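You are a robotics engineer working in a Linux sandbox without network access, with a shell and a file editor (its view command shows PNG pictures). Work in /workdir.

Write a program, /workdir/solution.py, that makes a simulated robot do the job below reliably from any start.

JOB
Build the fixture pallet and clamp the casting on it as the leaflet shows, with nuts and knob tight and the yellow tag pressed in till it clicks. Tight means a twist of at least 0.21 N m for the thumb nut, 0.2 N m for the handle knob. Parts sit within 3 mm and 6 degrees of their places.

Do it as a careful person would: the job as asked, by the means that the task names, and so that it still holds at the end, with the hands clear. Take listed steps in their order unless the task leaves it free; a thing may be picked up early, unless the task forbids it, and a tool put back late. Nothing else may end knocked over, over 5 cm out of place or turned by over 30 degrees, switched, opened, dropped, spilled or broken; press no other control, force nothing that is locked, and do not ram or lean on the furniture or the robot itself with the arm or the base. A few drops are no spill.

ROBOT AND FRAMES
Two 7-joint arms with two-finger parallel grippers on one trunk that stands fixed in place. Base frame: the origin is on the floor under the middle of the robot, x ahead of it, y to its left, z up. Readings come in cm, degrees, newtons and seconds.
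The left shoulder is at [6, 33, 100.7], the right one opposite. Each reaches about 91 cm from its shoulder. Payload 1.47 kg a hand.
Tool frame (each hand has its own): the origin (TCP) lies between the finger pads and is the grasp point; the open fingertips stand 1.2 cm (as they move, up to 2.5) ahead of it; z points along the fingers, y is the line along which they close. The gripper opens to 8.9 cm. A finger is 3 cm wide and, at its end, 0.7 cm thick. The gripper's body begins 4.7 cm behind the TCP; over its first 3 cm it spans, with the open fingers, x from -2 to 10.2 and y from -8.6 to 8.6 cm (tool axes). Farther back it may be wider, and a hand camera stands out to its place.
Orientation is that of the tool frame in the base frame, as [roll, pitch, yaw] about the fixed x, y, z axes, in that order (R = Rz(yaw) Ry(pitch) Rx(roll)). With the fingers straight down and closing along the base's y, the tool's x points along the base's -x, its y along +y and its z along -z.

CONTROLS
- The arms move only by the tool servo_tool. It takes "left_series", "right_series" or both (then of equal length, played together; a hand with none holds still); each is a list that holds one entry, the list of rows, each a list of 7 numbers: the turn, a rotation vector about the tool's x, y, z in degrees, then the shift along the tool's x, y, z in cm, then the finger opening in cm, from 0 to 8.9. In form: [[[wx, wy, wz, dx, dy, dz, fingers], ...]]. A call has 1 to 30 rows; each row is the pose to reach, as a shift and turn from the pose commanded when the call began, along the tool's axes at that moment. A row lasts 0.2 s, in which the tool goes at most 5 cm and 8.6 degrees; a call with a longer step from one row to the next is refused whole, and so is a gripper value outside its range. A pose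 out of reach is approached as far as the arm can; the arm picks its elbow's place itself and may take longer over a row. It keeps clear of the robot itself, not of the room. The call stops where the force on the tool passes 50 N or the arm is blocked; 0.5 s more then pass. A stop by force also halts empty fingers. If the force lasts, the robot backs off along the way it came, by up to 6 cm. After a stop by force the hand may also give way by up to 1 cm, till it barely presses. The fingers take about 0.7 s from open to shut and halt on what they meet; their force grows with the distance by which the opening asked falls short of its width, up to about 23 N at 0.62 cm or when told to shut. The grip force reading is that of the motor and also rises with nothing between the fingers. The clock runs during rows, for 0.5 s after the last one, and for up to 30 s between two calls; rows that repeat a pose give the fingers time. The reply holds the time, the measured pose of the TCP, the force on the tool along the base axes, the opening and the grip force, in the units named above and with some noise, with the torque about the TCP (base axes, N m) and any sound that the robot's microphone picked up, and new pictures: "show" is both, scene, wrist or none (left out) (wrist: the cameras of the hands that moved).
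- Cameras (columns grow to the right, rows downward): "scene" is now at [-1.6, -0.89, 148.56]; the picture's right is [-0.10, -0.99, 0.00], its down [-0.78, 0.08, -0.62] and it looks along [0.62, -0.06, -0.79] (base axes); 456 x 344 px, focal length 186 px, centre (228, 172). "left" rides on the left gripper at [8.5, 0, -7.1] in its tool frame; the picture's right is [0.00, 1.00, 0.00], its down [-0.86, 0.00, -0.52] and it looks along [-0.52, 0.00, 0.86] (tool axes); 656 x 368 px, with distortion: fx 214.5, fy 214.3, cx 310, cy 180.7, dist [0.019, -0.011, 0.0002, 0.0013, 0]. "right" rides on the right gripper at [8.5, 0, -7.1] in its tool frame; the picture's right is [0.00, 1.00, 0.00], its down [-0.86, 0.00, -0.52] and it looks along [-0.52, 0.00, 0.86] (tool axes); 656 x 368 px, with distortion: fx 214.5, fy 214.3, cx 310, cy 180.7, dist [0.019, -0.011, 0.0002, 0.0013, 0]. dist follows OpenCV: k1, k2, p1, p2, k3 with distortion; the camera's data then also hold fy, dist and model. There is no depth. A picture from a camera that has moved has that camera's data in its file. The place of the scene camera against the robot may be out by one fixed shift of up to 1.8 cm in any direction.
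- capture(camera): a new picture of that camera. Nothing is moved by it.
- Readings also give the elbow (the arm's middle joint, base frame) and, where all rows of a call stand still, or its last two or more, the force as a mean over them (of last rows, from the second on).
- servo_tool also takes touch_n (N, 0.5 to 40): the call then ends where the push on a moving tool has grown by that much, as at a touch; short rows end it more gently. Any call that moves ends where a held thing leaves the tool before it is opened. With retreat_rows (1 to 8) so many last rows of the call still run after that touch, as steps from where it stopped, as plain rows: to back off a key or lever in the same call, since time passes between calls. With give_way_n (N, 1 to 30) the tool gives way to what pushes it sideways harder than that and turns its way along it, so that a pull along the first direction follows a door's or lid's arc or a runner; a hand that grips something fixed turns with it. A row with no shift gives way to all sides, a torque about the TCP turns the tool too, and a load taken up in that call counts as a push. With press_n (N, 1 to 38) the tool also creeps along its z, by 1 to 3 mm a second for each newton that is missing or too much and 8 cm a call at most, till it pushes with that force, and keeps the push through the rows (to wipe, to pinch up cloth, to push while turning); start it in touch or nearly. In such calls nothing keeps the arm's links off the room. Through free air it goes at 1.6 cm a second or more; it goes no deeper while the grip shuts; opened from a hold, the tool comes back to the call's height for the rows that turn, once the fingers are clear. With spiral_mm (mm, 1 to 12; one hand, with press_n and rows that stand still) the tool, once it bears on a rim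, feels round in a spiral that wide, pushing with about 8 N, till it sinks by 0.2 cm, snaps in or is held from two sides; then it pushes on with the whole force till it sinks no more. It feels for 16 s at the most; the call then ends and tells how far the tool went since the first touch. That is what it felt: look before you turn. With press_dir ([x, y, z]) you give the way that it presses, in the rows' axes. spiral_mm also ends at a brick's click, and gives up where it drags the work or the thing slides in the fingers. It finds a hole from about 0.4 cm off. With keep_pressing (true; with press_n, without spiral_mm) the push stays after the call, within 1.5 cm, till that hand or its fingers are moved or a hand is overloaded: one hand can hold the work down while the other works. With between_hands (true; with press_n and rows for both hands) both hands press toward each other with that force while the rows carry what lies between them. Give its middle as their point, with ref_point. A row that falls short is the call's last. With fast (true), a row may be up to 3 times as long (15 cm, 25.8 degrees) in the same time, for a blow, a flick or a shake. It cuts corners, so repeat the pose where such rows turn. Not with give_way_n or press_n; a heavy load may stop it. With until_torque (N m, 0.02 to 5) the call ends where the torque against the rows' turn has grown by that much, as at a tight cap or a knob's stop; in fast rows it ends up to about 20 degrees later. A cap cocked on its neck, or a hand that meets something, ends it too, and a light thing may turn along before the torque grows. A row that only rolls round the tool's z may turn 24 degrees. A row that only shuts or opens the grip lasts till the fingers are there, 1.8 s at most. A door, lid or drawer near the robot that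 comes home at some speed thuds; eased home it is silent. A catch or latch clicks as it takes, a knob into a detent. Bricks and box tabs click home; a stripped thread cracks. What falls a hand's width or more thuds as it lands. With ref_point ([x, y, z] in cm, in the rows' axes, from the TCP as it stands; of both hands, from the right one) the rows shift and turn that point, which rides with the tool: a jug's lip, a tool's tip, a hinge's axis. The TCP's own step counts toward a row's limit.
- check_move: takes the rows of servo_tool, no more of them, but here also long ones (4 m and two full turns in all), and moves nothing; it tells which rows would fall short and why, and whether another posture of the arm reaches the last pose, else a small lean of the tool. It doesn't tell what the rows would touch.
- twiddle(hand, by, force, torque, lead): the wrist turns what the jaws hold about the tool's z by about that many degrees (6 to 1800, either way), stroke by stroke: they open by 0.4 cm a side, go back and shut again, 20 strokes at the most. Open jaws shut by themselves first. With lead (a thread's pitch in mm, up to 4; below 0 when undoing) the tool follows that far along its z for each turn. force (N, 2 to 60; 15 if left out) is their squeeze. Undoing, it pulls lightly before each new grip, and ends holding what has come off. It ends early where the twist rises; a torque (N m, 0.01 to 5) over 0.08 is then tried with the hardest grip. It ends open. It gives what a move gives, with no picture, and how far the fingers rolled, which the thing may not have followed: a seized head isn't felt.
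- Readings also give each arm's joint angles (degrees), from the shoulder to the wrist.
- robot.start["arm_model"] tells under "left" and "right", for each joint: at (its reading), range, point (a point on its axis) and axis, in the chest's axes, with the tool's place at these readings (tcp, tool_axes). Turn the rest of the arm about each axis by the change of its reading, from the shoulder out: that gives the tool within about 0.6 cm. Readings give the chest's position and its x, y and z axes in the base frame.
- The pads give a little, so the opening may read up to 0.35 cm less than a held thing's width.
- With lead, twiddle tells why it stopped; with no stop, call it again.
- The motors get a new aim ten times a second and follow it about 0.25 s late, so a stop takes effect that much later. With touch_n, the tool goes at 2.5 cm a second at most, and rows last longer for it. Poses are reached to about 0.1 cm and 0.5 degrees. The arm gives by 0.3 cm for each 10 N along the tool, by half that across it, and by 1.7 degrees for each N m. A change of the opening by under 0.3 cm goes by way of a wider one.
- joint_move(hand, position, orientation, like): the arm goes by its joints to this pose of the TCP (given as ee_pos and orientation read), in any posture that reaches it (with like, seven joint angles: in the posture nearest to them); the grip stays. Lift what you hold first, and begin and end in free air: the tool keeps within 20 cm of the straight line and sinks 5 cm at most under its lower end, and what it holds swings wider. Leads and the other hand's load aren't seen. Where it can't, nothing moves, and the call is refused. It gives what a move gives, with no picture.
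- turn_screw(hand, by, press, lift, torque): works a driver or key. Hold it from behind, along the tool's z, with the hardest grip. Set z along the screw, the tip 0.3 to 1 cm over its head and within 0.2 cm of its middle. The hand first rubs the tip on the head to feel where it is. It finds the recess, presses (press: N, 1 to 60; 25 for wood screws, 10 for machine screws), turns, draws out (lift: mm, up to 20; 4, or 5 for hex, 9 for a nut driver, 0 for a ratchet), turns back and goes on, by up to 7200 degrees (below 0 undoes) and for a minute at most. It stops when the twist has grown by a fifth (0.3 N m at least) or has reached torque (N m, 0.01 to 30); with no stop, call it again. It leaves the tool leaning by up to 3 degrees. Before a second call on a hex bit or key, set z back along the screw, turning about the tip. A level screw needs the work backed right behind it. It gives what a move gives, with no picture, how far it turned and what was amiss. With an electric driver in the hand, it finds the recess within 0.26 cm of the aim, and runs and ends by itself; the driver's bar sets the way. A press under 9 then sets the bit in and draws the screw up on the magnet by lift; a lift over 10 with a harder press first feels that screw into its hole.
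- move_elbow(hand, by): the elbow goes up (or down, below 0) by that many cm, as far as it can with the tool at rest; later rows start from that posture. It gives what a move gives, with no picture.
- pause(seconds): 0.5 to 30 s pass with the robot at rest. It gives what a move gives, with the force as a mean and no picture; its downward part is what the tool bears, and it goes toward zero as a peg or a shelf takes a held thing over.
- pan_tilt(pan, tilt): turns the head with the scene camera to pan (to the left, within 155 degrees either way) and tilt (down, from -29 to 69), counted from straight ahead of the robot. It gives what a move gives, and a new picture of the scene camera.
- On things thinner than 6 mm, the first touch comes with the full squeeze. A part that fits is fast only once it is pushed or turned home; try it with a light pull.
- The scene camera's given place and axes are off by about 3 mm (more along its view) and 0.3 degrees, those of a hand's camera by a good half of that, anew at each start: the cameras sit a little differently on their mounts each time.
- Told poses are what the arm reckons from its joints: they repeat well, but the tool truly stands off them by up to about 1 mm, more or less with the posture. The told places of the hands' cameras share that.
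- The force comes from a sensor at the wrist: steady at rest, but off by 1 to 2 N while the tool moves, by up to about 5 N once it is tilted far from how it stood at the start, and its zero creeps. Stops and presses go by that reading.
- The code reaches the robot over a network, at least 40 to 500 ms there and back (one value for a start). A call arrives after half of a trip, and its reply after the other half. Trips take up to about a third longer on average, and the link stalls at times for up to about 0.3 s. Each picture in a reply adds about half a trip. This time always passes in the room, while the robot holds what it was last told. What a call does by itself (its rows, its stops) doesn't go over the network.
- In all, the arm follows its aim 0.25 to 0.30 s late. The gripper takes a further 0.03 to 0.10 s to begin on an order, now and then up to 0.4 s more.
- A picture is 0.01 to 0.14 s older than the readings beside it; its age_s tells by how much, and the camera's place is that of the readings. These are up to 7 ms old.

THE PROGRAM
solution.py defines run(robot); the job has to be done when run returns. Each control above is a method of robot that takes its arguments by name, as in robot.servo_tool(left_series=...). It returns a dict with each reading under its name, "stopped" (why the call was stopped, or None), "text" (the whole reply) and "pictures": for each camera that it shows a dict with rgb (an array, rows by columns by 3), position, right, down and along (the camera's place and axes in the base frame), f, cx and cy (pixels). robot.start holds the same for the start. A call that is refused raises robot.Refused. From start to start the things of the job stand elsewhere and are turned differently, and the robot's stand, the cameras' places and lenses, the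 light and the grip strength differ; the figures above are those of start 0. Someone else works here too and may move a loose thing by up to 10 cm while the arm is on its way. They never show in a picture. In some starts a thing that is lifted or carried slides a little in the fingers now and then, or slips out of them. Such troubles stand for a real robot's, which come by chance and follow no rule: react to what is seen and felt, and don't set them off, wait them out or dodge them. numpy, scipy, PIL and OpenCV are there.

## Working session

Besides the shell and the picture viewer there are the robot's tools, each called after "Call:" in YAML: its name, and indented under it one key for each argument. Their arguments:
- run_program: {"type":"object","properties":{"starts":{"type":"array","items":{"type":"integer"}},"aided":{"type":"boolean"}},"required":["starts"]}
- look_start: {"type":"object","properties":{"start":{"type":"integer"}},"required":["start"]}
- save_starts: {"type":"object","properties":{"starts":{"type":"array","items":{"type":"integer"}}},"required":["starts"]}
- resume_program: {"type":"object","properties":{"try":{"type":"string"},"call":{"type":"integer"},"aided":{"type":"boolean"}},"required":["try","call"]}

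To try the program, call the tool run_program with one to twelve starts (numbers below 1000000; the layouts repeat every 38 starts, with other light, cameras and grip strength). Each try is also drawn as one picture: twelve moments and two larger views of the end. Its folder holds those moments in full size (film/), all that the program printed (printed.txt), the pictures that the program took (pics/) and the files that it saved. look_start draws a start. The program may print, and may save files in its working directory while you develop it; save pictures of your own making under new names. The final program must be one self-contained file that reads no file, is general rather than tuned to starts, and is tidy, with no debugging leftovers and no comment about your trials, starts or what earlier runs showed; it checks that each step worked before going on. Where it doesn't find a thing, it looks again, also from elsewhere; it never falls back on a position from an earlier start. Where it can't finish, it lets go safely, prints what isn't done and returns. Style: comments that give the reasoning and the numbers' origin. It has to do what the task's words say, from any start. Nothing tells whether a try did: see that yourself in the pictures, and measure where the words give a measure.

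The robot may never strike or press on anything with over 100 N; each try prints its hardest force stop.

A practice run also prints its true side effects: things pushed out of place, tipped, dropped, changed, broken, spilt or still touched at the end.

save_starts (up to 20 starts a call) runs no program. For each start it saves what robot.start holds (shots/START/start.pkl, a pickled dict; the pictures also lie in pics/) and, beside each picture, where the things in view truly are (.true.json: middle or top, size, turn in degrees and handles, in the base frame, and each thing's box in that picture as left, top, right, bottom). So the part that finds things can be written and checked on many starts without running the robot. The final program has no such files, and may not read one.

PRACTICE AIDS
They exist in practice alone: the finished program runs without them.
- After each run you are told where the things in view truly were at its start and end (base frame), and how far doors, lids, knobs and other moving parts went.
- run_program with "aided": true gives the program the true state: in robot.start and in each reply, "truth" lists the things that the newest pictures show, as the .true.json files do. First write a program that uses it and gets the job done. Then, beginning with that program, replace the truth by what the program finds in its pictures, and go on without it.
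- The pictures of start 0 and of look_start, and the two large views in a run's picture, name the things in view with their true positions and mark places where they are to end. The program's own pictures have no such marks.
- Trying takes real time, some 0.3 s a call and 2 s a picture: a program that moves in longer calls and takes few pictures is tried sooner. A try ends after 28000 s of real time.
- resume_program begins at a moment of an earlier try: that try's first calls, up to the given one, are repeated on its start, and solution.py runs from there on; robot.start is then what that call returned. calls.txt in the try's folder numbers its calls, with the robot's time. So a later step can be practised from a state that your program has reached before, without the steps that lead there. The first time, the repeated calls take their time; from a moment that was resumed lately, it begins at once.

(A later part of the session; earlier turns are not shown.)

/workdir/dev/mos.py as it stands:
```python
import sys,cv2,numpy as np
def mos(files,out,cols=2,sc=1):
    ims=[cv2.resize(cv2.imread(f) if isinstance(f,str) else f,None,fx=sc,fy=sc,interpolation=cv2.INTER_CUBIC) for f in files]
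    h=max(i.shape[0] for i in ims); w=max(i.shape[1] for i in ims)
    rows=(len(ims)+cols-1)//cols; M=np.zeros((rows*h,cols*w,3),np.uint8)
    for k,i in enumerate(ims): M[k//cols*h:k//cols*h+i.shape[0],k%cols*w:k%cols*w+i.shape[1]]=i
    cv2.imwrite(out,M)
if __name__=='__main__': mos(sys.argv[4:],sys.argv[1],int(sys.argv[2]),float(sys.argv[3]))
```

```bash
cd /workdir; cat dev/lib.py dev/t27.py dev/s.py dev/n.sh; python dev/s.py 019
```

```text
import glob, json, pickle, sys, time, os
sys.path.insert(0,'/workdir/dev')
for f in sorted(glob.glob('/workdir/src/[0-9]*.py')): exec(compile(open(f).read(), f, 'exec'))
from mos import mos
np.set_printoptions(precision=2, suppress=True, linewidth=200)
def loadpic(path):
    d=json.load(open(path.replace('.png','.json'))); d['rgb']=cv2.imread(path)[:,:,::-1].copy(); return d
def draw(shape,T,view,half=None,size=240,col=(255,0,255),gamma=.8):
    u,v,d=view.project(T[None,:3,3]); half=half or (shape.radius*1.35+.3)*view.K[0,0]/d[0]
    s=size/2/half; A=np.array([[s,0,size/2-s*u[0]],[0,s,size/2-s*v[0]]])
    im=cv2.warpAffine(view.rgb[:,:,::-1],A,(size,size),flags=cv2.INTER_CUBIC); im=(255*(im/255.)**gamma).astype(np.uint8)
    if col:
        TT,E=shape.facing(T[None],view.eye); E=shape.outlines[E]; u,v,_=view.project(E[...,:3],TT); vis=np.abs(E[...,3:]).sum(-1)
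        for a,b,w in zip(u[0],v[0],vis[0]):
            if w: cv2.circle(im,(int((a*s+A[0,2])*16),int((b*s+A[1,2])*16)),16,col,-1,cv2.LINE_AA,4)
    return im
def label(im,t): cv2.putText(im,t,(2,12),0,.42,(0,0,0),3); cv2.putText(im,t,(2,12),0,.42,(0,255,255),1); return im
RUNS=sorted(glob.glob('/workdir/runs/011_*')+glob.glob('/workdir/runs/008_*')+glob.glob('/workdir/runs/01[56]_*'),key=lambda r:int(r.split('start')[1]))
def survey_data(run):
    views={s:[View(loadpic(f),opening=8.9) for f in sorted(glob.glob(f'{run}/pics/*_{s}.png'))[1:]] for s in ('left','right')}
    scene=View(loadpic(sorted(glob.glob(f'{run}/pics/*_scene.png'))[-1]))
    truth=pickle.load(open(f'{run}/truth.pkl','rb')) if os.path.exists(f'{run}/truth.pkl') else []
    truth=[dict(t,name=t['name'].replace('data ','')) for t in truth if 'pallet' not in t['name']]
    return views,scene,truth
def calibrated(run):
    views,scene,truth=survey_data(run); f=f'{run}/cal.pkl'
    if not os.path.exists(f):
        P,err,n=calibrate(views,rough_pallet(scene)); pickle.dump((P,err,{s:views[s][0].mount for s in views}),open(f,'wb'))
    P,err,m=pickle.load(open(f,'rb'))
    for s in views:
        for v in views[s]: v.mount=m[s]
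    return views,scene,truth,P,err
KINDS={s.name:s for s in (POST,TAG,DATUM,PILLAR,SPIGOT,NUT,BLOCK,KNOB,SLEEVE,CASTING,FINGER,WASHER)}
def best_views(views,p,n=4):
    vs=[v for v in views if v.sees(p)[0]]
    return sorted(vs,key=lambda v:np.linalg.norm(v.eye-p))[:n]
def plane_pic(views,T,w,h,s):
    """median picture of the rectangle +-w/2 (x, rows) by +-h/2 (y, columns) in frame T"""
    a=-(np.arange(int(w*s))+.5)/s+w/2; b=-(np.arange(int(h*s))+.5)/s+h/2
    P=apply(T,grid(a,b,[0])); st=[]
    for v in views:
        u,w_,d=v.project(P); u=u.reshape(len(a),-1); w_=w_.reshape(len(a),-1)
        im=sample(v.rgb,u,w_).astype(np.float32); ok=(sample(v.free*255,u,w_)>250)&(d.reshape(len(a),-1)>3); im[~ok]=np.nan; st.append(im)
    import warnings; warnings.simplefilter('ignore')
    return np.nan_to_num(np.nanmedian(st,0))[:,:,::-1].astype(np.uint8).copy()
def ticks(im,w,h,s,st=5):
    for x in np.arange(-100,100,st):
        r=int((w/2-x)*s); c=int((h/2-x)*s)
        cv2.line(im,(0,r),(im.shape[1],r),(0,200,0)); cv2.putText(im,str(x),(0,r-1),0,.4,(255,0,255))
        cv2.line(im,(c,0),(c,im.shape[0]),(0,200,0)); cv2.putText(im,str(x),(c,10),0,.4,(255,0,255))
    return im
def snaps(run):
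    run=run if run.startswith('/') else '/workdir/runs/'+run
    js=[(f,json.load(open(f))) for f in sorted(glob.glob(run+'/pics/*.json')) if 'true' not in f and 'scene' not in f]
    P=np.array([d['position'] for f,d in js]); A=np.array([d['along'] for f,d in js]); out=[]
    with open(run+'/snaps.pkl','rb') as f:
        while True:
            try: s=pickle.load(f)
            except EOFError: break
            s['run']=run; s['shape']=KINDS[s['shape']]
            e=np.linalg.norm(P-s['told'][:3,3]-0*P,axis=1)*0+np.linalg.norm(A-s['told'][:3,2],axis=1)*100
            side=np.array(['left' in f for f,_ in js]); st=pickle.load(open(sorted(glob.glob(run+'/state*.pkl'))[0],'rb'))['arms']
            err=np.where(side[:,None],st['left'][1],st['right'][1])
            e=e+np.linalg.norm(P-err-s['told'][:3,3],axis=1)
            s['file']=js[e.argmin()][0].replace('.json','.png'); s['side']='left' if side[e.argmin()] else 'right'; out.append(s)
    return out
def snapview(s):
    v=View(loadpic(s['file'])); v.told,v.mount=s['told'],s['mount']; v.free=v.open=cv2.imdecode(s['free'],0); return v
def draw2(shape,Ts,view,size=320,gamma=.7,margin=.5):
    T=Ts[0]; u,v,d=view.project(T[None,:3,3]); half=(shape.radius*1.15+margin)*view.K[0,0]/d[0]
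    s=size/2/half; A=np.array([[s,0,size/2-s*u[0]],[0,s,size/2-s*v[0]]])
    im=cv2.warpAffine(view.rgb[:,:,::-1],A,(size,size),flags=cv2.INTER_CUBIC); im=(255*(im/255.)**gamma).astype(np.uint8)
    for T,col in zip(Ts,((0,255,0),(255,0,255),(255,255,0))):
        if T is None: continue
        TT,E=shape.facing(T[None],view.eye); E=shape.outlines[E]; u,v,_=view.project(E[...,:3],TT); vis=np.abs(E[...,3:]).sum(-1)
        for a,b,w in zip(u[0],v[0],vis[0]):
            if w: cv2.circle(im,(int((a*s+A[0,2])*16),int((b*s+A[1,2])*16)),14,col,-1,cv2.LINE_AA,4)
    return im
"""crops of a place in a run's pictures: run:x,y,z:from:to"""
from lib import *
def views_of(run,a,b):
    st=pickle.load(open(sorted(glob.glob(f'/workdir/runs/{run}/state*.pkl'))[0],'rb')); out=[]
    for f in sorted(glob.glob(f'/workdir/runs/{run}/pics/*.png')):
        k,s=os.path.basename(f)[:-4].split('_')
        if s!='scene' and a<=int(k)<=b:
            v=View(loadpic(f),st['arms'][s][0],8.9); v.told[:3,3]-=st['arms'][s][1]; v.name=k+s[0]; out.append(v)
    return out
if __name__=='__main__':
    ims=[]
    for a in sys.argv[1:]:
        run,c,i,j=a.split(':'); c=np.array([float(x) for x in c.split(',')])
        for v in views_of(run,int(i),int(j)):
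            if v.sees(c)[0] and np.linalg.norm(v.eye-c)<42: ims.append(label(draw(NUT,pose(c),v,size=160,col=None),f'{v.name} {np.linalg.norm(v.eye-c):.0f} {angle(v.eye-c,Z):.0f}'))
    mos(ims,'/tmp/v.png',9)
"""compact summary of runs: s.py 013 [start]"""
import sys,glob,re
for d in sorted(glob.glob(f'/workdir/runs/{sys.argv[1]}_start{sys.argv[2] if len(sys.argv)>2 else "*"}')):
    print('##',d.split('/')[-1]); out=[];cur=None
    for l in open(d+'/notes.txt'):
        m=re.match(r'\[(\d+) (\d+)s cpu(\d+)\] +(.*)',l)
        if not m: continue
        n,t,_,x=m.groups(); t=int(t)
        if x.startswith('=== step') or x.startswith('END'):
            real=float(x.split()[-1])
            if cur: out.append(f"{cur['h']}@{cur['n']} {t-cur['t']}s/{real-cur['r']:.0f} "+re.sub(r'(p{4,})',lambda m:f'p*{len(m.group(1))} ',cur['e']))
            cur=dict(h=x.split()[2]+x.split()[-3][:4] if x[0]=='=' else '',t=t,n=n,e='',r=real)
        elif cur is None: continue
        elif x.startswith('gripped'): cur['e']+='G'
        elif x.startswith('insert'): cur['e']+='p'
        elif x.startswith('second look'): cur['e']+='2'
        elif x.startswith('thread'): cur['e']+='t'
        elif x.startswith('stroke'): cur['e']+='.'
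        elif x.startswith('slide'): cur['e']+=' SLIDE '
        elif x.startswith('spiral'): cur['e']+='S'
        elif x.startswith('unwound'): cur['e']+='U'
        elif x.startswith('press'): cur['e']+='P'
        elif x.startswith(('MISHAP','CRASH','REFUSED','the tag','seek','survey again','notice','drag','aside')): cur['e']+=f' <{n}:{x[:48]}> '
    print(' | '.join(out))
#!/bin/bash
# n.sh run from to [pattern to drop]: notes of steps from..to
awk -v a="=== step $2 " -v b="=== step $(($3+1)) " 'index($0,a){p=1} index($0,b){p=0} p' /workdir/runs/$1/notes.txt | grep -v "^    <" | grep -v "${4:-stroke\|bush}" | sed 's/ cpu[0-9]*//; s/z\[-*0\. *-*0\. *1\.\] //; s/final //; s/-0\. /0 /g; s/0\. /0 /g; s/  */ /g; s/rest post/post/; s/thumb nut/nut/; s/clamp //; s/insert peck/peck/' | cut -c1-165
## 019_start1
0post@12 48s/50 Gp | 1post@26 61s/81 G <34:MISHAP the rest post slipped from the fingers>  <39:seek <rest post [ 68.16 -12.08  75.05] z[-0.95  > Gp | 2post@53 77s/80 G <61:MISHAP the rest post slipped from the fingers>  <66:seek <rest post [ 74.44 -28.14  75.05] z[-0.32  > 2Gp | 3post@84 179s/208 U <87:drag inf inf inf>  <87:MISHAP there is no way to grip the rest post>  <91:drag inf inf inf>  <91:MISHAP there is no way to grip the rest post>  <95:drag inf inf inf>  <95:MISHAP there is no way to grip the rest post>  <110:survey again rack (array([ 53.97, -28.41,  74.79>  <121:survey again rack (array([ 53.97, -28.43,  74.79> 2G <132:MISHAP the rest post slipped from the fingers>  | 4tag@136 56s/57 UG <145:MISHAP the tag slipped from the fingers>  <150:seek <tag [ 57.16 -39.5   76.45] z[0. 0. 1.] yaw> Gp | 5ball@165 100s/98 2G <173:MISHAP the datum ball slipped from the fingers>  <178:seek <datum ball [51.14 -2.35 79.78] z[0.21 0.27> 2GGp | 6pill@207 56s/60 G <215:MISHAP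 the centre pillar slipped from the finger>  <220:seek <centre pillar [ 51.2  -16.06  77.9 ] z[0. > Gp | 7spig@232 52s/60 G <240:MISHAP the locating spigot slipped from the fing>  <245:seek <locating spigot [45.04 16.99 75.45] z[0. 0> Gp | 8nut@258 68s/97 G <265:MISHAP the thumb nut slipped from the fingers>  <270:seek <thumb nut [ 61.11 -44.6   74.8 ] z[0. 0. 1> Gpt | 9bloc@291 62s/91 G <299:MISHAP the handle block slipped from the fingers>  <304:seek <handle block [45.15 18.   75.1 ] z[0. 0. 1> G SLIDE pS | 10knob@320 137s/225 G <328:MISHAP the handle knob slipped from the fingers>  <333:seek <handle knob [43.27 30.4  75.55] z[ 0. -0. > G2GpSt | 11slee@372 71s/83  <375:notice <thumb nut [ 61.1  -44.59  74.8 ] z[0. 0.> G <381:MISHAP the clamp sleeve slipped from the fingers>  <386:seek <clamp sleeve [ 66.77 -24.23  76.5 ] z[0.14> Gp | 12slee@400 96s/148 2G <410:MISHAP the clamp sleeve slipped from the fingers>  <415:seek <clamp sleeve [ 61.32 -20.62  76.5 ] z[0.44> 2GpS | 13cast@434 38s/43 Gp | 14fing@450 212s/288 2 <452:drag inf inf inf>  <452:MISHAP there is no way to grip the clamp finger> G <464:MISHAP the clamp finger slipped from the fingers>  <469:seek <clamp finger [ 68.93 -13.26  74.7 ] z[0.06> GG <491:MISHAP the clamp finger slipped from the fingers>  <496:seek <clamp finger [ 42.59 -19.65  76.1 ] z[0. 0>  <508:survey again rack (array([ 53.96, -28.44,  74.79> Gp | 15fing@523 72s/102  <523:drag inf inf inf>  <523:MISHAP there is no way to grip the clamp finger>  <527:drag inf inf inf>  <527:MISHAP there is no way to grip the clamp finger>  <531:drag inf inf inf>  <531:MISHAP there is no way to grip the clamp finger>  <546:survey again rack (array([ 53.95, -28.44,  74.79>  <546:drag inf inf inf>  <546:MISHAP there is no way to grip the clamp finger>  | 16wash@550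 56s/72 G <559:MISHAP the clamp washer slipped from the fingers>  <564:seek <clamp washer [ 45.24 -27.96  75.85] z[0. 0> Gp | 17wash@577 90s/106  <577:drag inf <clamp washer [ 45.24 -27.93  75.85] z[>  <577:MISHAP there is no way to grip the clamp washer>  <581:drag inf <clamp washer [ 45.24 -27.93  75.85] z[>  <581:MISHAP there is no way to grip the clamp washer>  <585:drag inf <clamp washer [ 45.24 -27.93  75.85] z[>  <585:MISHAP there is no way to grip the clamp washer>  <600:survey again rack (array([ 53.96, -28.45,  74.79> U <602:drag inf <clamp washer [ 45.23 -27.89  75.85] z[>  <602:MISHAP there is no way to grip the clamp washer>  | 18nut@606 67s/103 G <614:MISHAP the thumb nut slipped from the fingers>  <619:seek <thumb nut [ 48.2  -22.43  76.4 ] z[ 0. -0.> Gpt | 19nut@641 123s/202 G <649:MISHAP the thumb nut slipped from the fingers>  <654:seek <thumb nut [ 46.52 -23.91  76.4 ] z[ 0. -0.> UG2Gpt
## 019_start13
0post@11 59s/55 U2Gp | 1post@27 61s/77 G <36:MISHAP the rest post slipped from the fingers>  <41:seek <rest post [ 69.27 -37.77  76.65] z[-0.48 -> Gp | 2post@54 377s/413 G <62:MISHAP the rest post slipped from the fingers>  <67:seek <rest post [ 58.57 -14.13  77.3 ] z[0. 0. 1>  <68:seek <rest post [78.5   9.49 80.5 ] z[0. 0. 1.] >  <81:survey again rack (array([ 64.07, -28.56,  74.79> U2G <93:MISHAP the rest post slipped from the fingers>  <98:seek <rest post [ 62.48 -21.26  76.65] z[-0.95  > 2 <103:aside <centre pillar [ 69.51 -17.04  77.9 ] z[0.> G <120:MISHAP the fingers met something on the way to t>  <135:survey again rack (array([ 64.08, -28.59,  74.79>  <135:aside <thumb nut [ 62.61 -18.11  76.4 ] z[0. 0. > G2 <154:notice <datum ball [ 61.04 -39.06  77.2 ] z[0. 0> Gp | 3post@166 265s/333  <166:drag 1.80 <rest post [ 67.07 -13.05  75.05] z[1.>  <175:seek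 <rest post [ 64.8  -12.03  75.05] z[ 1.   -> 2G <186:MISHAP the rest post slipped from the fingers>  <191:seek <rest post [62.34 -9.45 75.05] z[ 0.96 -0.2>  <193:seek <rest post [62.29 -9.44 75.05] z[ 0.97 -0.2>  <194:drag 2.79 <rest post [62.23 -9.37 75.05] z[ 0.98>  <203:seek <rest post [ 63.84 -10.4   75.05] z[ 0.98 -> 2 <208:notice <tag [ 60.64 -12.78  74.85] z[0. 0. 1.] y>  <209:notice <tag [ 60.64 -12.78  74.85] z[0. 0. 1.] y>  <212:MISHAP the fingers met something on the way to t> 2 <218:notice <tag [ 60.64 -12.78  74.85] z[0. 0. 1.] y>  <219:notice <tag [ 60.64 -12.78  74.85] z[0. 0. 1.] y> G2 <236:notice <tag [ 60.64 -12.78  74.85] z[0. 0. 1.] y>  <237:notice <tag [ 60.64 -12.78  74.85] z[0. 0. 1.] y> Gp | 4tag@249 330s/469 U2 <254:seek <tag ?>>  <256:seek <tag ?>>  <268:survey again rack (array([ 64.08, -28.61,  74.79>  <268:MISHAP no tag is to be seen>  <283:survey again rack (array([ 64.07, -28.61,  74.79>  <283:MISHAP no tag is to be seen>  <298:survey again rack (array([ 64.08, -28.61,  74.79>  <298:MISHAP no tag is to be seen>  <313:survey again rack (array([ 64.07, -28.61,  74.79>  <324:survey again rack (array([ 64.06, -28.6 ,  74.79>  <324:MISHAP no tag is to be seen>  | 5ball@328 109s/137 UG <336:MISHAP the fingers did not close well on the dat> G <345:MISHAP the fingers did not close well on the dat> G <354:MISHAP the fingers did not close well on the dat>  <369:survey again rack (array([ 64.06, -28.61,  74.79>  <369:drag inf inf inf>  <369:MISHAP there is no way to grip the datum ball>  | 6pill@373 58s/84 G <382:MISHAP the centre pillar slipped from the finger>  <387:seek <centre pillar [ 60.   -24.41  77.9 ] z[0. > Gp | 7spig@400 267s/370 G <408:MISHAP the locating spigot slipped from the fing>  <413:seek <locating spigot [65.33 23.92 75.95] z[ 0.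 >  <415:seek <locating spigot [55.95 15.27 75.45] z[ 0. >  <427:survey again rack (array([ 64.06, -28.61,  74.79> G <434:MISHAP the fingers did not close well on the loc> G <444:MISHAP the fingers did not close well on the loc>  <459:survey again rack (array([ 64.05, -28.62,  74.79> U2 <465:seek <locating spigot ?>>  <466:seek <locating spigot ?>>  <478:survey again rack (array([ 64.04, -28.63,  74.79>  <478:MISHAP no locating spigot is to be seen>  | 8nut@482 84s/106 G <491:MISHAP the thumb nut slipped from the fingers>  <496:seek <thumb nut ?>>  <497:seek <thumb nut [59.9  -9.89 74.8 ] z[0. 0. 1.] > GpSt | 9bloc@520 102s/135 G <528:MISHAP the handle block slipped from the fingers>  <533:seek <handle block [67.42 47.81 76.4 ] z[ 0.78 ->  <535:drag inf inf inf>  <535:MISHAP there is no way to grip the handle block>  <539:drag inf inf inf>  <539:MISHAP there is no way to grip the handle block>  <554:survey again rack (array([ 64.05, -28.63,  74.79>  <554:drag inf inf inf>  <554:MISHAP there is no way to grip the handle block>  | 10knob@558 197s/285 G <567:MISHAP the handle knob slipped from the fingers>  <572:seek <handle knob [57.27 33.75 75.35] z[-0.72  0>  <573:seek <handle knob [52.95 53.47 75.55] z[ 0. -0. >  <585:survey again rack (array([ 64.04, -28.63,  74.79> G2GpSt | 11slee@623 86s/91 G <633:MISHAP the clamp sleeve slipped from the fingers>  <638:seek <clamp sleeve [ 76.29 -28.42  80.05] z[0. 0> Gp | 12slee@653 76s/83 G <662:MISHAP the clamp sleeve slipped from the fingers>  <667:seek <clamp sleeve [ 70.76 -33.37  76.5 ] z[0.45> 2Gp | 13cast@683 38s/39 Gp | 14fing@699 165s/222 G <706:MISHAP the clamp finger slipped from the fingers>  <711:seek <clamp finger ?>>  <713:seek <clamp finger ?>>  <727:survey again rack (array([ 64.04, -28.62,  74.79> GGpS | 15fing@756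 18s/25  <763:CRASH Traceback (most recent call last):> 
## 019_start19
0post@11 54s/49 Gp | 1post@24 94s/107 G <32:MISHAP the rest post slipped from the fingers>  <37:seek <rest post [65.53  4.32 75.05] z[ 1.   -0.0> Gp | 2post@56 255s/277 G <64:MISHAP the rest post slipped from the fingers>  <69:seek <rest post [64.51  1.13 75.05] z[ 1.   -0.0>  <70:seek <rest post [76.16 17.98 77.8 ] z[ 0.02 -1. >  <82:survey again rack (array([ 58.96, -13.57,  74.79> U2 <87:drag 1.37 <rest post [65.47  4.58 75.05] z[1.   >  <96:seek <rest post [63.13  4.61 75.05] z[ 1.   -0.0> 2G2Gp | 3post@126 90s/93  <126:drag inf inf inf>  <126:MISHAP there is no way to grip the rest post>  <130:drag inf inf inf>  <130:MISHAP there is no way to grip the rest post>  <134:drag inf inf inf>  <134:MISHAP there is no way to grip the rest post>  <149:survey again rack (array([ 58.94, -13.53,  74.79> U <151:drag inf inf inf>  <151:MISHAP there is no way to grip the rest post>  | 4tag@155 397s/512 2G <165:MISHAP the tag slipped from the fingers>  <170:seek <tag ?>>  <171:seek <tag ?>>  <183:survey again rack (array([ 58.95, -13.56,  74.79>  <194:survey again rack (array([ 58.96, -13.56,  74.79>  <194:MISHAP no tag is to be seen>  <209:survey again rack (array([ 58.95, -13.57,  74.79>  <209:MISHAP no tag is to be seen>  <224:survey again rack (array([ 58.95, -13.56,  74.79>  <235:survey again rack (array([ 58.95, -13.56,  74.79>  <235:MISHAP no tag is to be seen>  | 5ball@239 558s/627 U222222222 <260:MISHAP the datum ball does not hold still in the> 222222222 <282:MISHAP the datum ball does not hold still in the> 222222222 <304:MISHAP the datum ball does not hold still in the>  <319:survey again rack (array([ 58.95, -13.55,  74.79> 222222222 <338:MISHAP the datum ball does not hold still in the>  | 6pill@342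 106s/124 G <349:MISHAP the fingers did not close well on the cen> 2 <356:seek <centre pillar [ 62.4 -39.3  76.3] z[0. 0. > G <365:MISHAP the centre pillar slipped from the finger>  <370:seek <centre pillar [ 61.43 -31.21  76.3 ] z[0. > Gp | 7spig@383 65s/74 G <392:MISHAP the locating spigot slipped from the fing>  <397:seek <locating spigot [56.21 32.43 75.45] z[0. 0> Gp | 8nut@410 97s/119 G <418:MISHAP the thumb nut slipped from the fingers>  <423:seek <thumb nut [71.35  5.03 74.8 ] z[0. 0. 1.] > GpSt | 9bloc@446 114s/126 G <455:MISHAP the handle block slipped from the fingers>  <460:seek <handle block [72.45 30.12 76.4 ] z[0.83 0.>  <462:drag inf inf inf>  <462:MISHAP there is no way to grip the handle block>  <466:drag inf inf inf>  <466:MISHAP there is no way to grip the handle block>  <481:survey again rack (array([ 58.95, -13.57,  74.79>  <481:drag inf inf inf>  <481:MISHAP there is no way to grip the handle block>  | 10knob@485 288s/349 G <494:MISHAP the handle knob slipped from the fingers>  <499:seek <handle knob [48.34 20.2  78.25] z[-0.95 -0>  <500:seek <handle knob ?>>  <512:survey again rack (array([ 58.95, -13.57,  74.79> 2 <517:seek <handle knob ?>>  <518:seek <handle knob ?>>  <531:survey again rack (array([ 58.96, -13.57,  74.79>  <531:drag inf inf inf>  <531:MISHAP there is no way to grip the handle knob>  <535:drag inf inf inf>  <535:MISHAP there is no way to grip the handle knob>  <550:survey again rack (array([ 58.96, -13.55,  74.79>  <550:drag inf inf inf>  <550:MISHAP there is no way to grip the handle knob>  | 11slee@554 77s/70 G <563:MISHAP the clamp sleeve slipped from the fingers>  <568:seek <clamp sleeve [ 71.29 -10.31  80.05] z[0. 0> Gp | 12slee@582 73s/69 G <591:MISHAP the clamp sleeve slipped from the fingers>  <596:seek <clamp sleeve [ 67.39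 -16.7   80.05] z[0. 0> Gp | 13cast@611 43s/40 Gp | 14fing@628 110s/108 G <635:MISHAP the clamp finger slipped from the fingers>  <640:seek <clamp finger [49.05  7.49 75.48] z[ 0.12  > GGp | 15fing@669 98s/103  <669:drag 4.06 <clamp finger [49.12  7.93 74.67] z[ 0>  <678:seek <clamp finger [45.09  3.63 74.5 ] z[0. 0. 1> G <687:MISHAP the clamp finger slipped from the fingers>  <692:seek <clamp finger [41.03  5.11 74.99] z[-0.01  > Gp | 16wash@705 56s/66 G <713:MISHAP the clamp washer slipped from the fingers>  <718:seek <clamp washer [52.07 -9.93 75.85] z[0. 0. 1> Gp <730:CRASH Traceback (most recent call last):> 
## 019_start9
0post@12 52s/46 Gp | 1post@25 68s/87 G <33:MISHAP the rest post slipped from the fingers>  <38:seek <rest post [ 60.52 -45.15  75.05] z[-0.25  >  <40:notice <thumb nut [54.8  -7.87 74.8 ] z[0. 0. 1.> Gp | 2post@52 89s/83 G <61:MISHAP the rest post slipped from the fingers>  <66:seek <rest post [71.11 -7.37 75.05] z[-0.95  0.3> 2G SLIDE p | 3post@83 311s/335 2 <85:notice <thumb nut [74.29 -6.64 74.8 ] z[0. 0. 1.> G <92:MISHAP the rest post slipped from the fingers>  <97:seek <rest post [73.28 -0.28 78.25] z[0.01 1.   >  <99:seek <rest post ?>>  <111:survey again rack (array([ 59.11, -23.46,  74.81>  <111:aside <thumb nut [76.32 -5.03 74.8 ] z[0. 0. 1.]>  <111:drag 3.01 <rest post [71.78 -4.82 75.05] z[ 0.87>  <121:seek <rest post [57.37 -1.16 78.25] z[ 1.   -0.0>  <122:seek <rest post ?>>  <134:survey again rack (array([ 59.12, -23.45,  74.81>  <134:drag inf inf inf>  <134:MISHAP there is no way to grip the rest post> UU <142:drag inf inf inf>  <142:MISHAP there is no way to grip the rest post>  <157:survey again rack (array([ 59.13, -23.43,  74.81>  <157:drag inf inf inf>  <157:MISHAP there is no way to grip the rest post>  | 4tag@161 175s/210 G <170:MISHAP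 the tag slipped from the fingers>  <175:seek <tag [41.35 -4.77 74.85] z[ 0. -0. -1.] yaw> G <190:drag inf inf inf>  <190:MISHAP there is no way to grip the tag> U <196:drag inf inf inf>  <196:MISHAP there is no way to grip the tag>  <211:survey again rack (array([ 59.13, -23.43,  74.81>  <211:drag inf inf inf>  <211:MISHAP there is no way to grip the tag>  | 5ball@215 431s/492  <215:aside <rest post [83.66 11.5  77.3 ] z[0. 0. 1.]> 2 <220:seek <rest post [72.85 16.88 77.3 ] z[0. 0. 1.] >  <222:seek <rest post ?>>  <234:survey again rack (array([ 59.12, -23.42,  74.81>  <234:notice <datum ball [82.13 10.22 76.7 ] z[0. 0. 1>  <234:drag inf inf inf>  <234:MISHAP there is no way to grip the rest post> 222222222 <259:MISHAP the datum ball does not hold still in the> 2 <265:drag inf inf inf> 2G <275:MISHAP the datum ball slipped from the fingers>  <280:seek <datum ball [84.31  6.06 74.9 ] z[0.04 1.  >  <293:survey again rack (array([ 59.12, -23.43,  74.81> U <295:drag inf <datum ball [84.29  6.06 74.9 ] z[0.04 >  <295:MISHAP there is no way to grip the datum ball>  | 6pill@299 144s/150 2G <312:MISHAP the centre pillar slipped from the finger>  <317:seek <centre pillar [ 77.84 -13.75  75.78] z[0.8> 2GpS | 7spig@339 70s/88 G <348:MISHAP the locating spigot slipped from the fing>  <353:seek <locating spigot [44.36 24.19 75.45] z[0. 0> Gp | 8nut@367 78s/129 G <376:MISHAP the thumb nut slipped from the fingers>  <381:seek <thumb nut [ 50.52 -17.11  76.4 ] z[0. 0. 1> Gpt | 9bloc@403 68s/89 G <412:MISHAP the handle block slipped from the fingers>  <417:seek <handle block [44.59 49.05 75.1 ] z[0. 0. 1> Gp | 10knob@432 655s/769 G <440:MISHAP the handle knob slipped from the fingers>  <445:seek <handle knob [52.32 31.26 75.55] z[ 0. -0. >  <446:seek <handle knob ?>>  <458:survey again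 rack (array([ 59.15, -23.42,  74.81>  <458:drag 14.37 <handle knob [91.79 30.12 75.35] z[ 0>  <467:seek <handle knob [83.29 16.51 75.35] z[0.93 0.3>  <469:seek <handle knob [84.27 14.16 75.35] z[-0.97  0>  <481:survey again rack (array([ 59.13, -23.42,  74.81>  <481:drag 13.75 <handle knob [91.66 30.05 75.35] z[ 0>  <490:seek <handle knob [76.85 23.42 75.35] z[ 1.   -0>  <492:seek <handle knob ?>>  <505:survey again rack (array([ 59.13, -23.42,  74.81>  <505:drag 13.85 <handle knob [91.93 30.23 75.35] z[ 0>  <514:seek <handle knob [83.47 16.58 75.35] z[0.94 0.3>  <516:seek <handle knob ?>>  <528:survey again rack (array([ 59.13, -23.44,  74.81>  <528:drag 21.23 <handle knob [92.91 30.69 75.35] z[ 0>  <528:MISHAP there is no way to grip the handle knob> U <534:drag 21.23 <handle knob [92.91 30.69 75.35] z[ 0>  <534:MISHAP there is no way to grip the handle knob>  <549:survey again rack (array([ 59.13, -23.44,  74.81>  <549:drag 13.98 <handle knob [92.12 30.29 75.35] z[ 0>  <558:seek <handle knob [83.7  16.61 75.35] z[0.94 0.3>  <560:seek <handle knob ?>>  <572:survey again rack (array([ 59.13, -23.44,  74.81>  <572:drag 21.54 <handle knob [93.17 30.76 75.35] z[ 0>  <572:MISHAP there is no way to grip the handle knob>  | 11slee@576 117s/99 2GG <599:MISHAP the clamp sleeve slipped from the fingers>  <604:seek <clamp sleeve [ 70.68 -21.99  80.05] z[0. 0> Gp | 12slee@618 74s/87 G <626:MISHAP the clamp sleeve slipped from the fingers>  <631:seek <clamp sleeve [ 66.92 -17.23  80.05] z[0. 0> Gp | 13cast@644 231s/263 G <652:MISHAP the casting slipped from the fingers>  <657:seek <casting [62.06 32.49 75.7 ] z[0. 0. 1.] ya> G <668:MISHAP the casting is not seen well in the hand>  <673:seek <casting ?>>  <674:seek <casting ?>>  <686:survey again rack (array([ 59.13, -23.43,  74.81>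 U <699:survey again rack (array([ 59.13, -23.44,  74.81>  <699:MISHAP no casting is to be seen>  <700:CRASH Traceback (most recent call last):> 
```

```bash
cd /workdir; cat dev/x4.py; cat runs/020*/notes.txt | grep -v "^    <" | cut -c1-220 | head -60
```

```text
def run(robot):
    job = Job(Spy(robot)); DEV['job'] = job
    job.survey()
    world = job.world; thing = world.things[-1]; arm = job.arms['left']
    def true():
        t = [t for t in DEV['truth'] if t['name'] == 'casting']
        return (t[0]['centre'], t[0]['tilt']) if t else None
    def log(*a):
        print(*a, 'gap', arm.gap, 'grip', arm.reply['left_grip_force'], 'Fz', arm.force[2], 'T %.2f' % np.linalg.norm(arm.torque[:2]))
    for lean, tip, out in ((0, -0.7, 0), (0, -1.1, -0.4), (8, -1.15, -0.6), (15, -1.15, -0.75)):
      try:
        plan = Planner(world, job.arms, CASTING).best([thing]) if False else None
        def grasp_for():
            rims = thing.pose @ spin(Z, np.arange(0, 360, 36)) @ RIM
            G = np.concatenate([rims @ pose((0, out, tip)) @ spin(X, -lean) @ spin(Z, a) @ pose(axes=DOWN) @ pose((0, 0, -2.5)) for a in (0, 180)])
            cost = strain('left', G) + np.array([np.dot((1 / 100, 1 / 300), difference(g, arm.at)) for g in G]) + 3 * angle(G[:, :3, 3] - thing.place, Y) / 90
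            k = cost.argmin()
            return G[k], rims[k % 10]
        arm.opening = OPEN
        g, rim = grasp_for()
        job.travel(arm, raised(g, 8), show='wrist')
        thing.pose = world.refine(CASTING, thing.pose, [arm.view()], 0.6)[0]
        thing.pose = world.refine(CASTING, thing.pose, [arm.view()], 0.2)[0]
        g, rim = grasp_for()
        arm.opening = 2.8
        near = g @ pose((0, 0, -3.6))
        arm.aim = arm.at; arm.line(near); arm.settle(near)
        stopped = arm.line(g, 0.3, touch_n=6)
        log(f'== lean {lean} tip {tip} stopped {stopped} short', (inverse(g) @ arm.at)[:3, 3])
        arm.grip(0); log('gripped')
        base = arm.aim
        arm.line(raised(base, 7), 1.0, show='wrist'); log('lifted', true())
        tilt = true()[1]
        axis = rim[:3, 0]
        def leaned(T, a):
            return pose(T[:3, 3], turn(-a * axis) @ T[:3, :3])
        level = leaned(raised(base, 3), tilt)
        arm.line(level, 0.6, 2, show='wrist'); log('level', true())
        arm.grip(0); arm.grip(0); log('rest')
        for amp in (0.7, 1.4, 2.1, 3, 4, 4.9):
            if arm.gap < 0.5: break
            r = follow({arm: np.array([raised(level, amp), raised(level, 2 * amp), raised(level, 2 * amp), raised(level, 2 * amp), raised(level, amp), level, level, level])})
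            log('shake', amp, r['stopped'])
        arm.aim = arm.at
        if arm.gap > 0.5:
            arm.line(raised(base, 0.3), 0.6, 2)
        arm.grip(3.2); arm.line(raised(arm.aim, 8)); arm.grip(OPEN, show='wrist')
        c = true()[0]; thing.pose = pose((c[0], c[1], 75.7), thing.pose[:3, :3])
      except Exception:
        print(traceback.format_exc()[-300:])
[12 35s cpu18] survey [68.07 11.02 77.2 ] 0.02 {'left': array([-0.02, -0.06,  0.04]), 'right': array([ 0.02,  0.06, -0.03])} 16 rack (array([ 64.09, -18.51,  74.8 ]), np.float64(0.038359416318917094)) leaflet [98.96  5.9
[12 42s cpu24] survey [63.1   6.07 77.2 ] 0.02 {'left': array([ 0.02, -0.03,  0.05]), 'right': array([-0.02,  0.03, -0.02])} 17 rack (array([ 59.13, -23.45,  74.8 ]), np.float64(0.011773883146419204)) leaflet [93.66  5.3
```

```bash
cd /workdir; grep -h "slipped" -B3 runs/01[78]*/notes.txt | cut -c1-200 | head -40; cat dev/rep.py
```

```text
import glob
def rep(old,new):
    hits=[(f,open(f).read()) for f in sorted(glob.glob('/workdir/src/[0-9]*.py')) if old in open(f).read()]
    assert len(hits)==1 and hits[0][1].count(old)==1, ('NO UNIQUE MATCH',len(hits),old[:80])
    open(hits[0][0],'w').write(hits[0][1].replace(old,new))
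```

```bash
cd /workdir; grep -h -i "left the\|leaves\|slip" runs/*/calls.log | sed 's/.*j=\[[^]]*\]//' | cut -c1-150 | sort | uniq -c | sort -rn | head; for f in runs/01[2-9]*/calls.log; do grep -H -i "no longer\|left the\|leaves\|slip" $f | cut -c1-260; done | head -30
```

```text
      2   stopped in row 9 (right hand): the held thing left the tool; the commanded pose is now the measured one
      1  stopped in row 8 (right hand): the held thing left the tool; the commanded pose is now the measured one
      1  stopped in row 5 (left hand): the held thing left the tool; the commanded pose is now the measured one
      1   stopped in row 8 (right hand): the held thing left the tool; the commanded pose is now the measured one
      1   stopped in row 26 (right hand): the held thing left the tool; the commanded pose is now the measured one
      1   stopped in row 20 (left hand): the held thing left the tool; the commanded pose is now the measured one
      1   stopped in row 2 (left hand): the held thing left the tool; the commanded pose is now the measured one
      1   heard: thud | stopped in row 11 (left hand): the held thing left the tool; the commanded pose is now the measured one
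runs/013_start4/calls.log:45 t=125.5 real=156 servo_tool {'right_series': '28rows last [-40.5, 7.0, -171.89, -5.2, -47.31, -11.5, 0.0]'} p=[57.85, -36.84, 89.38] o=[-179.2, 14.6, 2.6] F=[-0.2, 0.7, -0.7] T=[-0.03, -0.01, -0.02] gap=0.0 j=[14.1, 26.6, -21.9, 93
runs/018_start0/calls.log:73 t=187.7 real=229 servo_tool {'right_series': '23rows last [-29.73, -0.0, 52.12, -17.63, -43.27, -16.27, 0.0]', 'show': 'wrist'} p=[81.43, -27.44, 90.3] o=[-179.2, -28.6, 6.6] F=[0.1, 2.4, 2.1] T=[-0.18, 0.11, -0.07] gap=0.0 j=[-1.8
runs/018_start4/calls.log:165 t=441.0 real=534 servo_tool {'right_series': '24rows last [60.0, 0.0, -103.92, -15.28, -23.82, -22.74, 0.0]', 'show': 'wrist'} p=[63.43, -21.45, 89.53] o=[177.8, -27.1, -36.2] F=[0.1, 0.2, 0.1] T=[-0.04, 0.03, -0.01] gap=0.0 j=[13
runs/018_start4/calls.log:502 t=1232.7 real=2074 servo_tool {'right_series': '25rows last [0.97, -21.37, 99.14, -13.47, -11.15, -6.4, 0.0]', 'show': 'wrist'} p=[75.93, -22.7, 89.84] o=[-179.0, -13.7, 5.7] F=[0.0, 1.6, -0.5] T=[-0.23, 0.0, -0.06] gap=0.0 j=[24.
runs/019_start1/calls.log:491 t=1248.8 real=1605 servo_tool {'left_series': '30rows last [-0.13, 0.45, -174.06, -36.44, 2.08, -15.06, 0.0]', 'show': 'wrist'} p=[46.15, -14.24, 91.74] o=[-179.8, 0.0, -104.7] F=[0.9, -0.6, 0.8] T=[0.08, 0.09, 0.01] gap=0.0 j=[41
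runs/019_start13/calls.log:93 t=305.3 real=385 servo_tool {'right_series': '27rows last [0.6, -0.27, -117.7, -9.45, 21.38, -2.19, 0.0]', 'show': 'wrist'} p=[53.84, -20.7, 83.64] o=[-179.9, 0.0, -0.2] F=[0.3, -0.3, -1.3] T=[0.04, 0.07, 0.01] gap=0.0 j=[18.1, 14
runs/019_start9/calls.log:652 t=2398.9 real=2773 servo_tool {'left_series': '29rows last [-17.38, 1.79, -10.21, -10.32, 35.83, -9.35, 0.0]', 'show': 'wrist'} p=[62.0, 29.44, 98.16] o=[168.6, -1.1, 14.0] F=[-0.2, -0.7, 0.1] T=[0.05, -0.07, 0.01] gap=0.0 j=[36.1
runs/019_start9/calls.log:669 t=2442.7 real=2822 servo_tool {'left_series': '2rows last [0.0, 0.0, -0.0, 0.01, 0.52, -1.46, 0.0]'} p=[60.0, 15.41, 95.85] o=[160.5, -0.7, 18.6] F=[-0.8, 0.3, -0.3] T=[-0.05, -0.12, 0.04] gap=0.0 j=[59.7, 18.4, -52.6, 106.5, 37.9
```

```bash
cd /workdir; for s in 1 9 13 19; do echo "# $s"; grep -h "survey \[" runs/019_start$s/notes.txt | cut -c1-50; grep -h "DROP\|FOUND" runs/019_start$s/notes.txt | sed 's/ cpu[0-9]*//; s/  */ /g; s/yaw [-0-9]* //; s/truth.*//; s/\[[0-9]* [0-9]*s\]//' | awk '/DROP/{if(p)print p; p=$0; next} {p=p" "$0} END{print p}' | sed 's/DROP //; s/FOUND <[a-z ]*/->/g' | cut -c1-150; done; cat runs/019_start19/printed.txt | tail -5
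```

```text
# 1
[12 35s cpu15] survey [57.93  1.11 77.19] 0.08 {'l
 rest post [ 71.04 -11.45 92.02] 0.0  ->[71.32 -0.64 75.05] z[-0. -1. 0.] m0.60> 
 rest post [ 71.41 -28.58 91.9 ] 0.0  ->[ 74.29 -28.35 75.05] z[-0.27 0.96 0. ] m0.54> 
 rest post [ 65.14 -16.31 89.18] 0.0
 tag [ 56.07 -33.46 89.77] 0.0  ->[ 57.23 -39.44 76.45] z[0. 0. 1.] m0.75> 
 datum ball [48.45 -9.63 94.32] 0.0  ->[ 42.67 -16.77 76.5 ] z[-0.49 -0.87 0. ] m0.41> 
 centre pillar [ 52.97 -11.21 90.79] 0.0  ->[ 51.22 -16.08 77.9 ] z[0. 0. 1.] m0.95> 
 locating spigot [49.85 11.09 90.75] 0.0  ->[45.04 16.95 75.45] z[0. 0. 1.] m0.80> 
 thumb nut [ 60.96 -41.4 89.32] 0.0  ->[ 61.1 -44.59 74.8 ] z[0. 0. 1.] m0.80> 
 handle block [45.35 19.04 89.82] 0.0  ->[45.13 18.04 75.1 ] z[0. 0. 1.] m0.90> 
 handle knob [47.48 31.23 90.13] 0.0  ->[43.24 30.47 75.55] z[ 0. -0. -1.] m0.43> 
 clamp sleeve [ 65.38 -21.72 96.02] 0.0  ->[ 66.76 -24.25 76.5 ] z[0.14 0.99 0. ] m1.24> 
 clamp sleeve [ 63.23 -22.34 89.51] 0.0  ->[ 61.46 -20.71 76.5 ] z[0.44 0.9 0. ] m1.08> 
 clamp finger [ 66.35 -13.49 89.37] 0.0  ->[ 69.02 -13.22 74.5 ] z[0. 0. 1.] m0.68>   ->[ 42.63 -19.61 76.1 ] z[0. 0. 1.] m0.83> 
 clamp washer [ 46.11 -25.7 89.44] 0.0  ->[ 45.24 -27.93 75.85] z[0. 0. 1.] m0.87> 
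 thumb nut [ 55.14 -15.31 90.87] 0.0  ->[ 48.2 -22.44 76.4 ] z[ 0. -0. -1.] m0.70> 
 thumb nut [ 46.1 -20.76 89.76] 0.0  ->[ 46.55 -23.9 76.4 ] z[ 0. -0. -1.] m0.75> 
# 9
[12 42s cpu17] survey [63.1   6.07 77.21] 0.02 {'l
 rest post [ 58.56 -34.44 91.94] 0.0  ->[ 59.98 -45.34 75.05] z[-0.19 0.98 0. ] m0.39> 
 rest post [71.66 -8.49 93.09] 0.0  ->[71.13 -7.39 75.05] z[-0.95 0.32 0. ] m0.50> 
 rest post [68.31 -8.71 89.68] 0.0  ->[71.78 -4.82 75.05] z[ 0.87 -0.49 0. ] m0.33>   ->[47.14 7.77 77.95] z[-0.02 -1. 0. ] m0.27> 
 tag [47.17 -0.56 89.8 ] 0.0  ->[41.35 -4.76 74.85] z[ 0. -0. -1.] m0.65>   ->[47.18 7.88 77.95] z[ 0. -1. 0.] m0.27> 
 datum ball [74.66 4.66 89.76] 0.0  ->[84.29 6.09 74.9 ] z[0.04 1. 0. ] m0.45> 
 centre pillar [ 77.22 -15.09 90.36] 0.0  ->[ 77.84 -13.76 75.78] z[0.85 0.52 0. ] m0.85> 
 locating spigot [45.93 22.59 90.74] 0.0  ->[44.34 24.14 75.45] z[0. 0. 1.] m0.80> 
 thumb nut [ 51.26 -15.82 89.38] 0.0  ->[ 50.51 -17.07 76.4 ] z[0. 0. 1.] m0.79> 
 handle block [45.84 46.21 90.13] 0.0  ->[44.55 49.1 75.1 ] z[0. 0. 1.] m0.73> 
 handle knob [46.27 31.05 90.13] 0.0  ->[91.79 30.12 75.35] z[ 0.46 -0.89 0. ] m0.35>   ->[91.66 30.05 75.35] z[ 0.48 -0.88 0. ] m0.34>   ->[91.93 30.
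 clamp sleeve [ 70.89 -18.21 93.22] 0.0  ->[ 70.71 -21.97 80.05] z[0. 0. 1.] m0.83> 
 clamp sleeve [ 64.15 -15.14 93.95] 0.0  ->[ 66.95 -17.23 80.05] z[0. 0. 1.] m0.76>   ->[62.06 32.52 75.7 ] z[0. 0. 1.] m1.02>   ->?> 
# 13
[11 34s cpu15] survey [68.05  0.92 77.19] -0.04 {'
 rest post [ 67.8 -35.02 91.8 ] 0.0  ->[ 68.56 -38.7 76.65] z[0.48 0.88 0. ] m0.67> 
 rest post [69.9 -4.24 92.32] 0.0  ->[ 67.09 -11.53 75.05] z[ 0.99 -0.11 0. ] m0.43>   ->[ 62.51 -21.2 76.65] z[-0.95 0.31 0. ] m0.70>   ->[ 64.73 -12
 rest post [ 62.77 -14.22 89.24] 0.0  ->[62.23 -9.37 75.05] z[ 0.98 -0.18 0. ] m0.54>   ->[ 64.99 -10.72 75.05] z[-0.99 0.17 0. ] m0.51>   ->?> 
 centre pillar [ 61.55 -21.55 90.72] 0.0  ->[ 60.01 -24.28 77.9 ] z[0. 0. 1.] m0.96> 
 locating spigot [61.15 7.23 91.58] 0.0  ->[65.21 27.49 75.95] z[0. 0. 1.] m0.41>   ->?> 
 thumb nut [62.34 -5.85 94.72] 0.0  ->[59.89 -9.86 74.8 ] z[0. 0. 1.] m0.61> 
 handle block [65.56 39.35 89.86] 0.0  ->[67.38 47.81 76.4 ] z[ 0.78 -0.63 0. ] m0.74> 
 handle knob [52.02 40.8 90.08] 0.0  ->[52.74 53.77 75.55] z[ 0. -0. -1.] m0.32> 
 clamp sleeve [ 75.65 -21.85 95.4 ] 0.0  ->[ 76.27 -28.27 80.05] z[0. 0. 1.] m0.85> 
 clamp sleeve [ 70.53 -24.94 95.79] 0.0  ->[ 70.61 -33.16 76.5 ] z[0.45 0.89 0. ] m1.02> 
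 clamp finger [59.51 1.88 92.51] 0.0  ->?> 
# 19
[11 40s cpu20] survey [63.02 15.94 77.19] -0.08 {'
 rest post [62.31 6.2 91.49] 0.0  ->[65.56 4.54 75.05] z[ 1. -0.04 0. ] m0.58> 
 rest post [76.46 3.86 91.86] 0.0  ->[83.24 1.76 75.05] z[ 0.52 -0.86 0. ] m0.36>   ->[63.11 4.56 75.05] z[ 1. -0.08 0. ] m0.55> 
 tag [ 42.5 -10.16 89.73] 0.0  ->?>   ->[ 62.39 -39.3 76.3 ] z[0. 0. 1.] m1.00> 
 centre pillar [ 62.84 -29.32 90.84] 0.0  ->[ 61.42 -31.21 76.3 ] z[0. 0. 1.] m0.98> 
 locating spigot [56.88 30.72 90.84] 0.0  ->[56.25 32.45 75.45] z[0. 0. 1.] m0.80> 
 thumb nut [69.99 6.36 89.72] 0.0  ->[71.31 4.97 74.8 ] z[0. 0. 1.] m0.72> 
 handle block [73.53 30.69 94.9 ] 0.0  ->[72.42 30.13 76.4 ] z[0.83 0.56 0. ] m0.72> 
 handle knob [47.9 30.66 90.11] 0.0  ->[73.57 32.02 75.35] z[0.86 0.51 0. ] m0.21>   ->[ 93.47 -10.08 75.55] z[0. 0. 1.] m0.19> 
 clamp sleeve [70.65 -1.72 93.51] 0.0  ->[ 71.32 -10.31 80.05] z[0. 0. 1.] m0.77> 
 clamp sleeve [ 63.97 -13.16 93.96] 0.0  ->[ 67.38 -16.66 80.05] z[0. 0. 1.] m0.70> 
 clamp finger [52.57 9.71 95.04] 0.0  ->[49.12 7.93 74.67] z[ 0. -0.06 1. ] m0.59 lean>   ->[45.1 3.64 74.5 ] z[0. 0. 1.] m0.68> 
 clamp finger [45.76 4.09 91.75] 0.0  ->[40.94 5.38 74.5 ] z[0. 0. 1.] m0.68> 
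 clamp washer [54.82 -4.99 89.01] 0.0  ->[52.05 -9.94 75.85] z[0. 0. 1.] m0.85> 
ution.py", line 2147, in call
    raise SystemError('real time limit')
SystemError: real time limit

sim 2615 real 3001 cpu 564 calls 730
```

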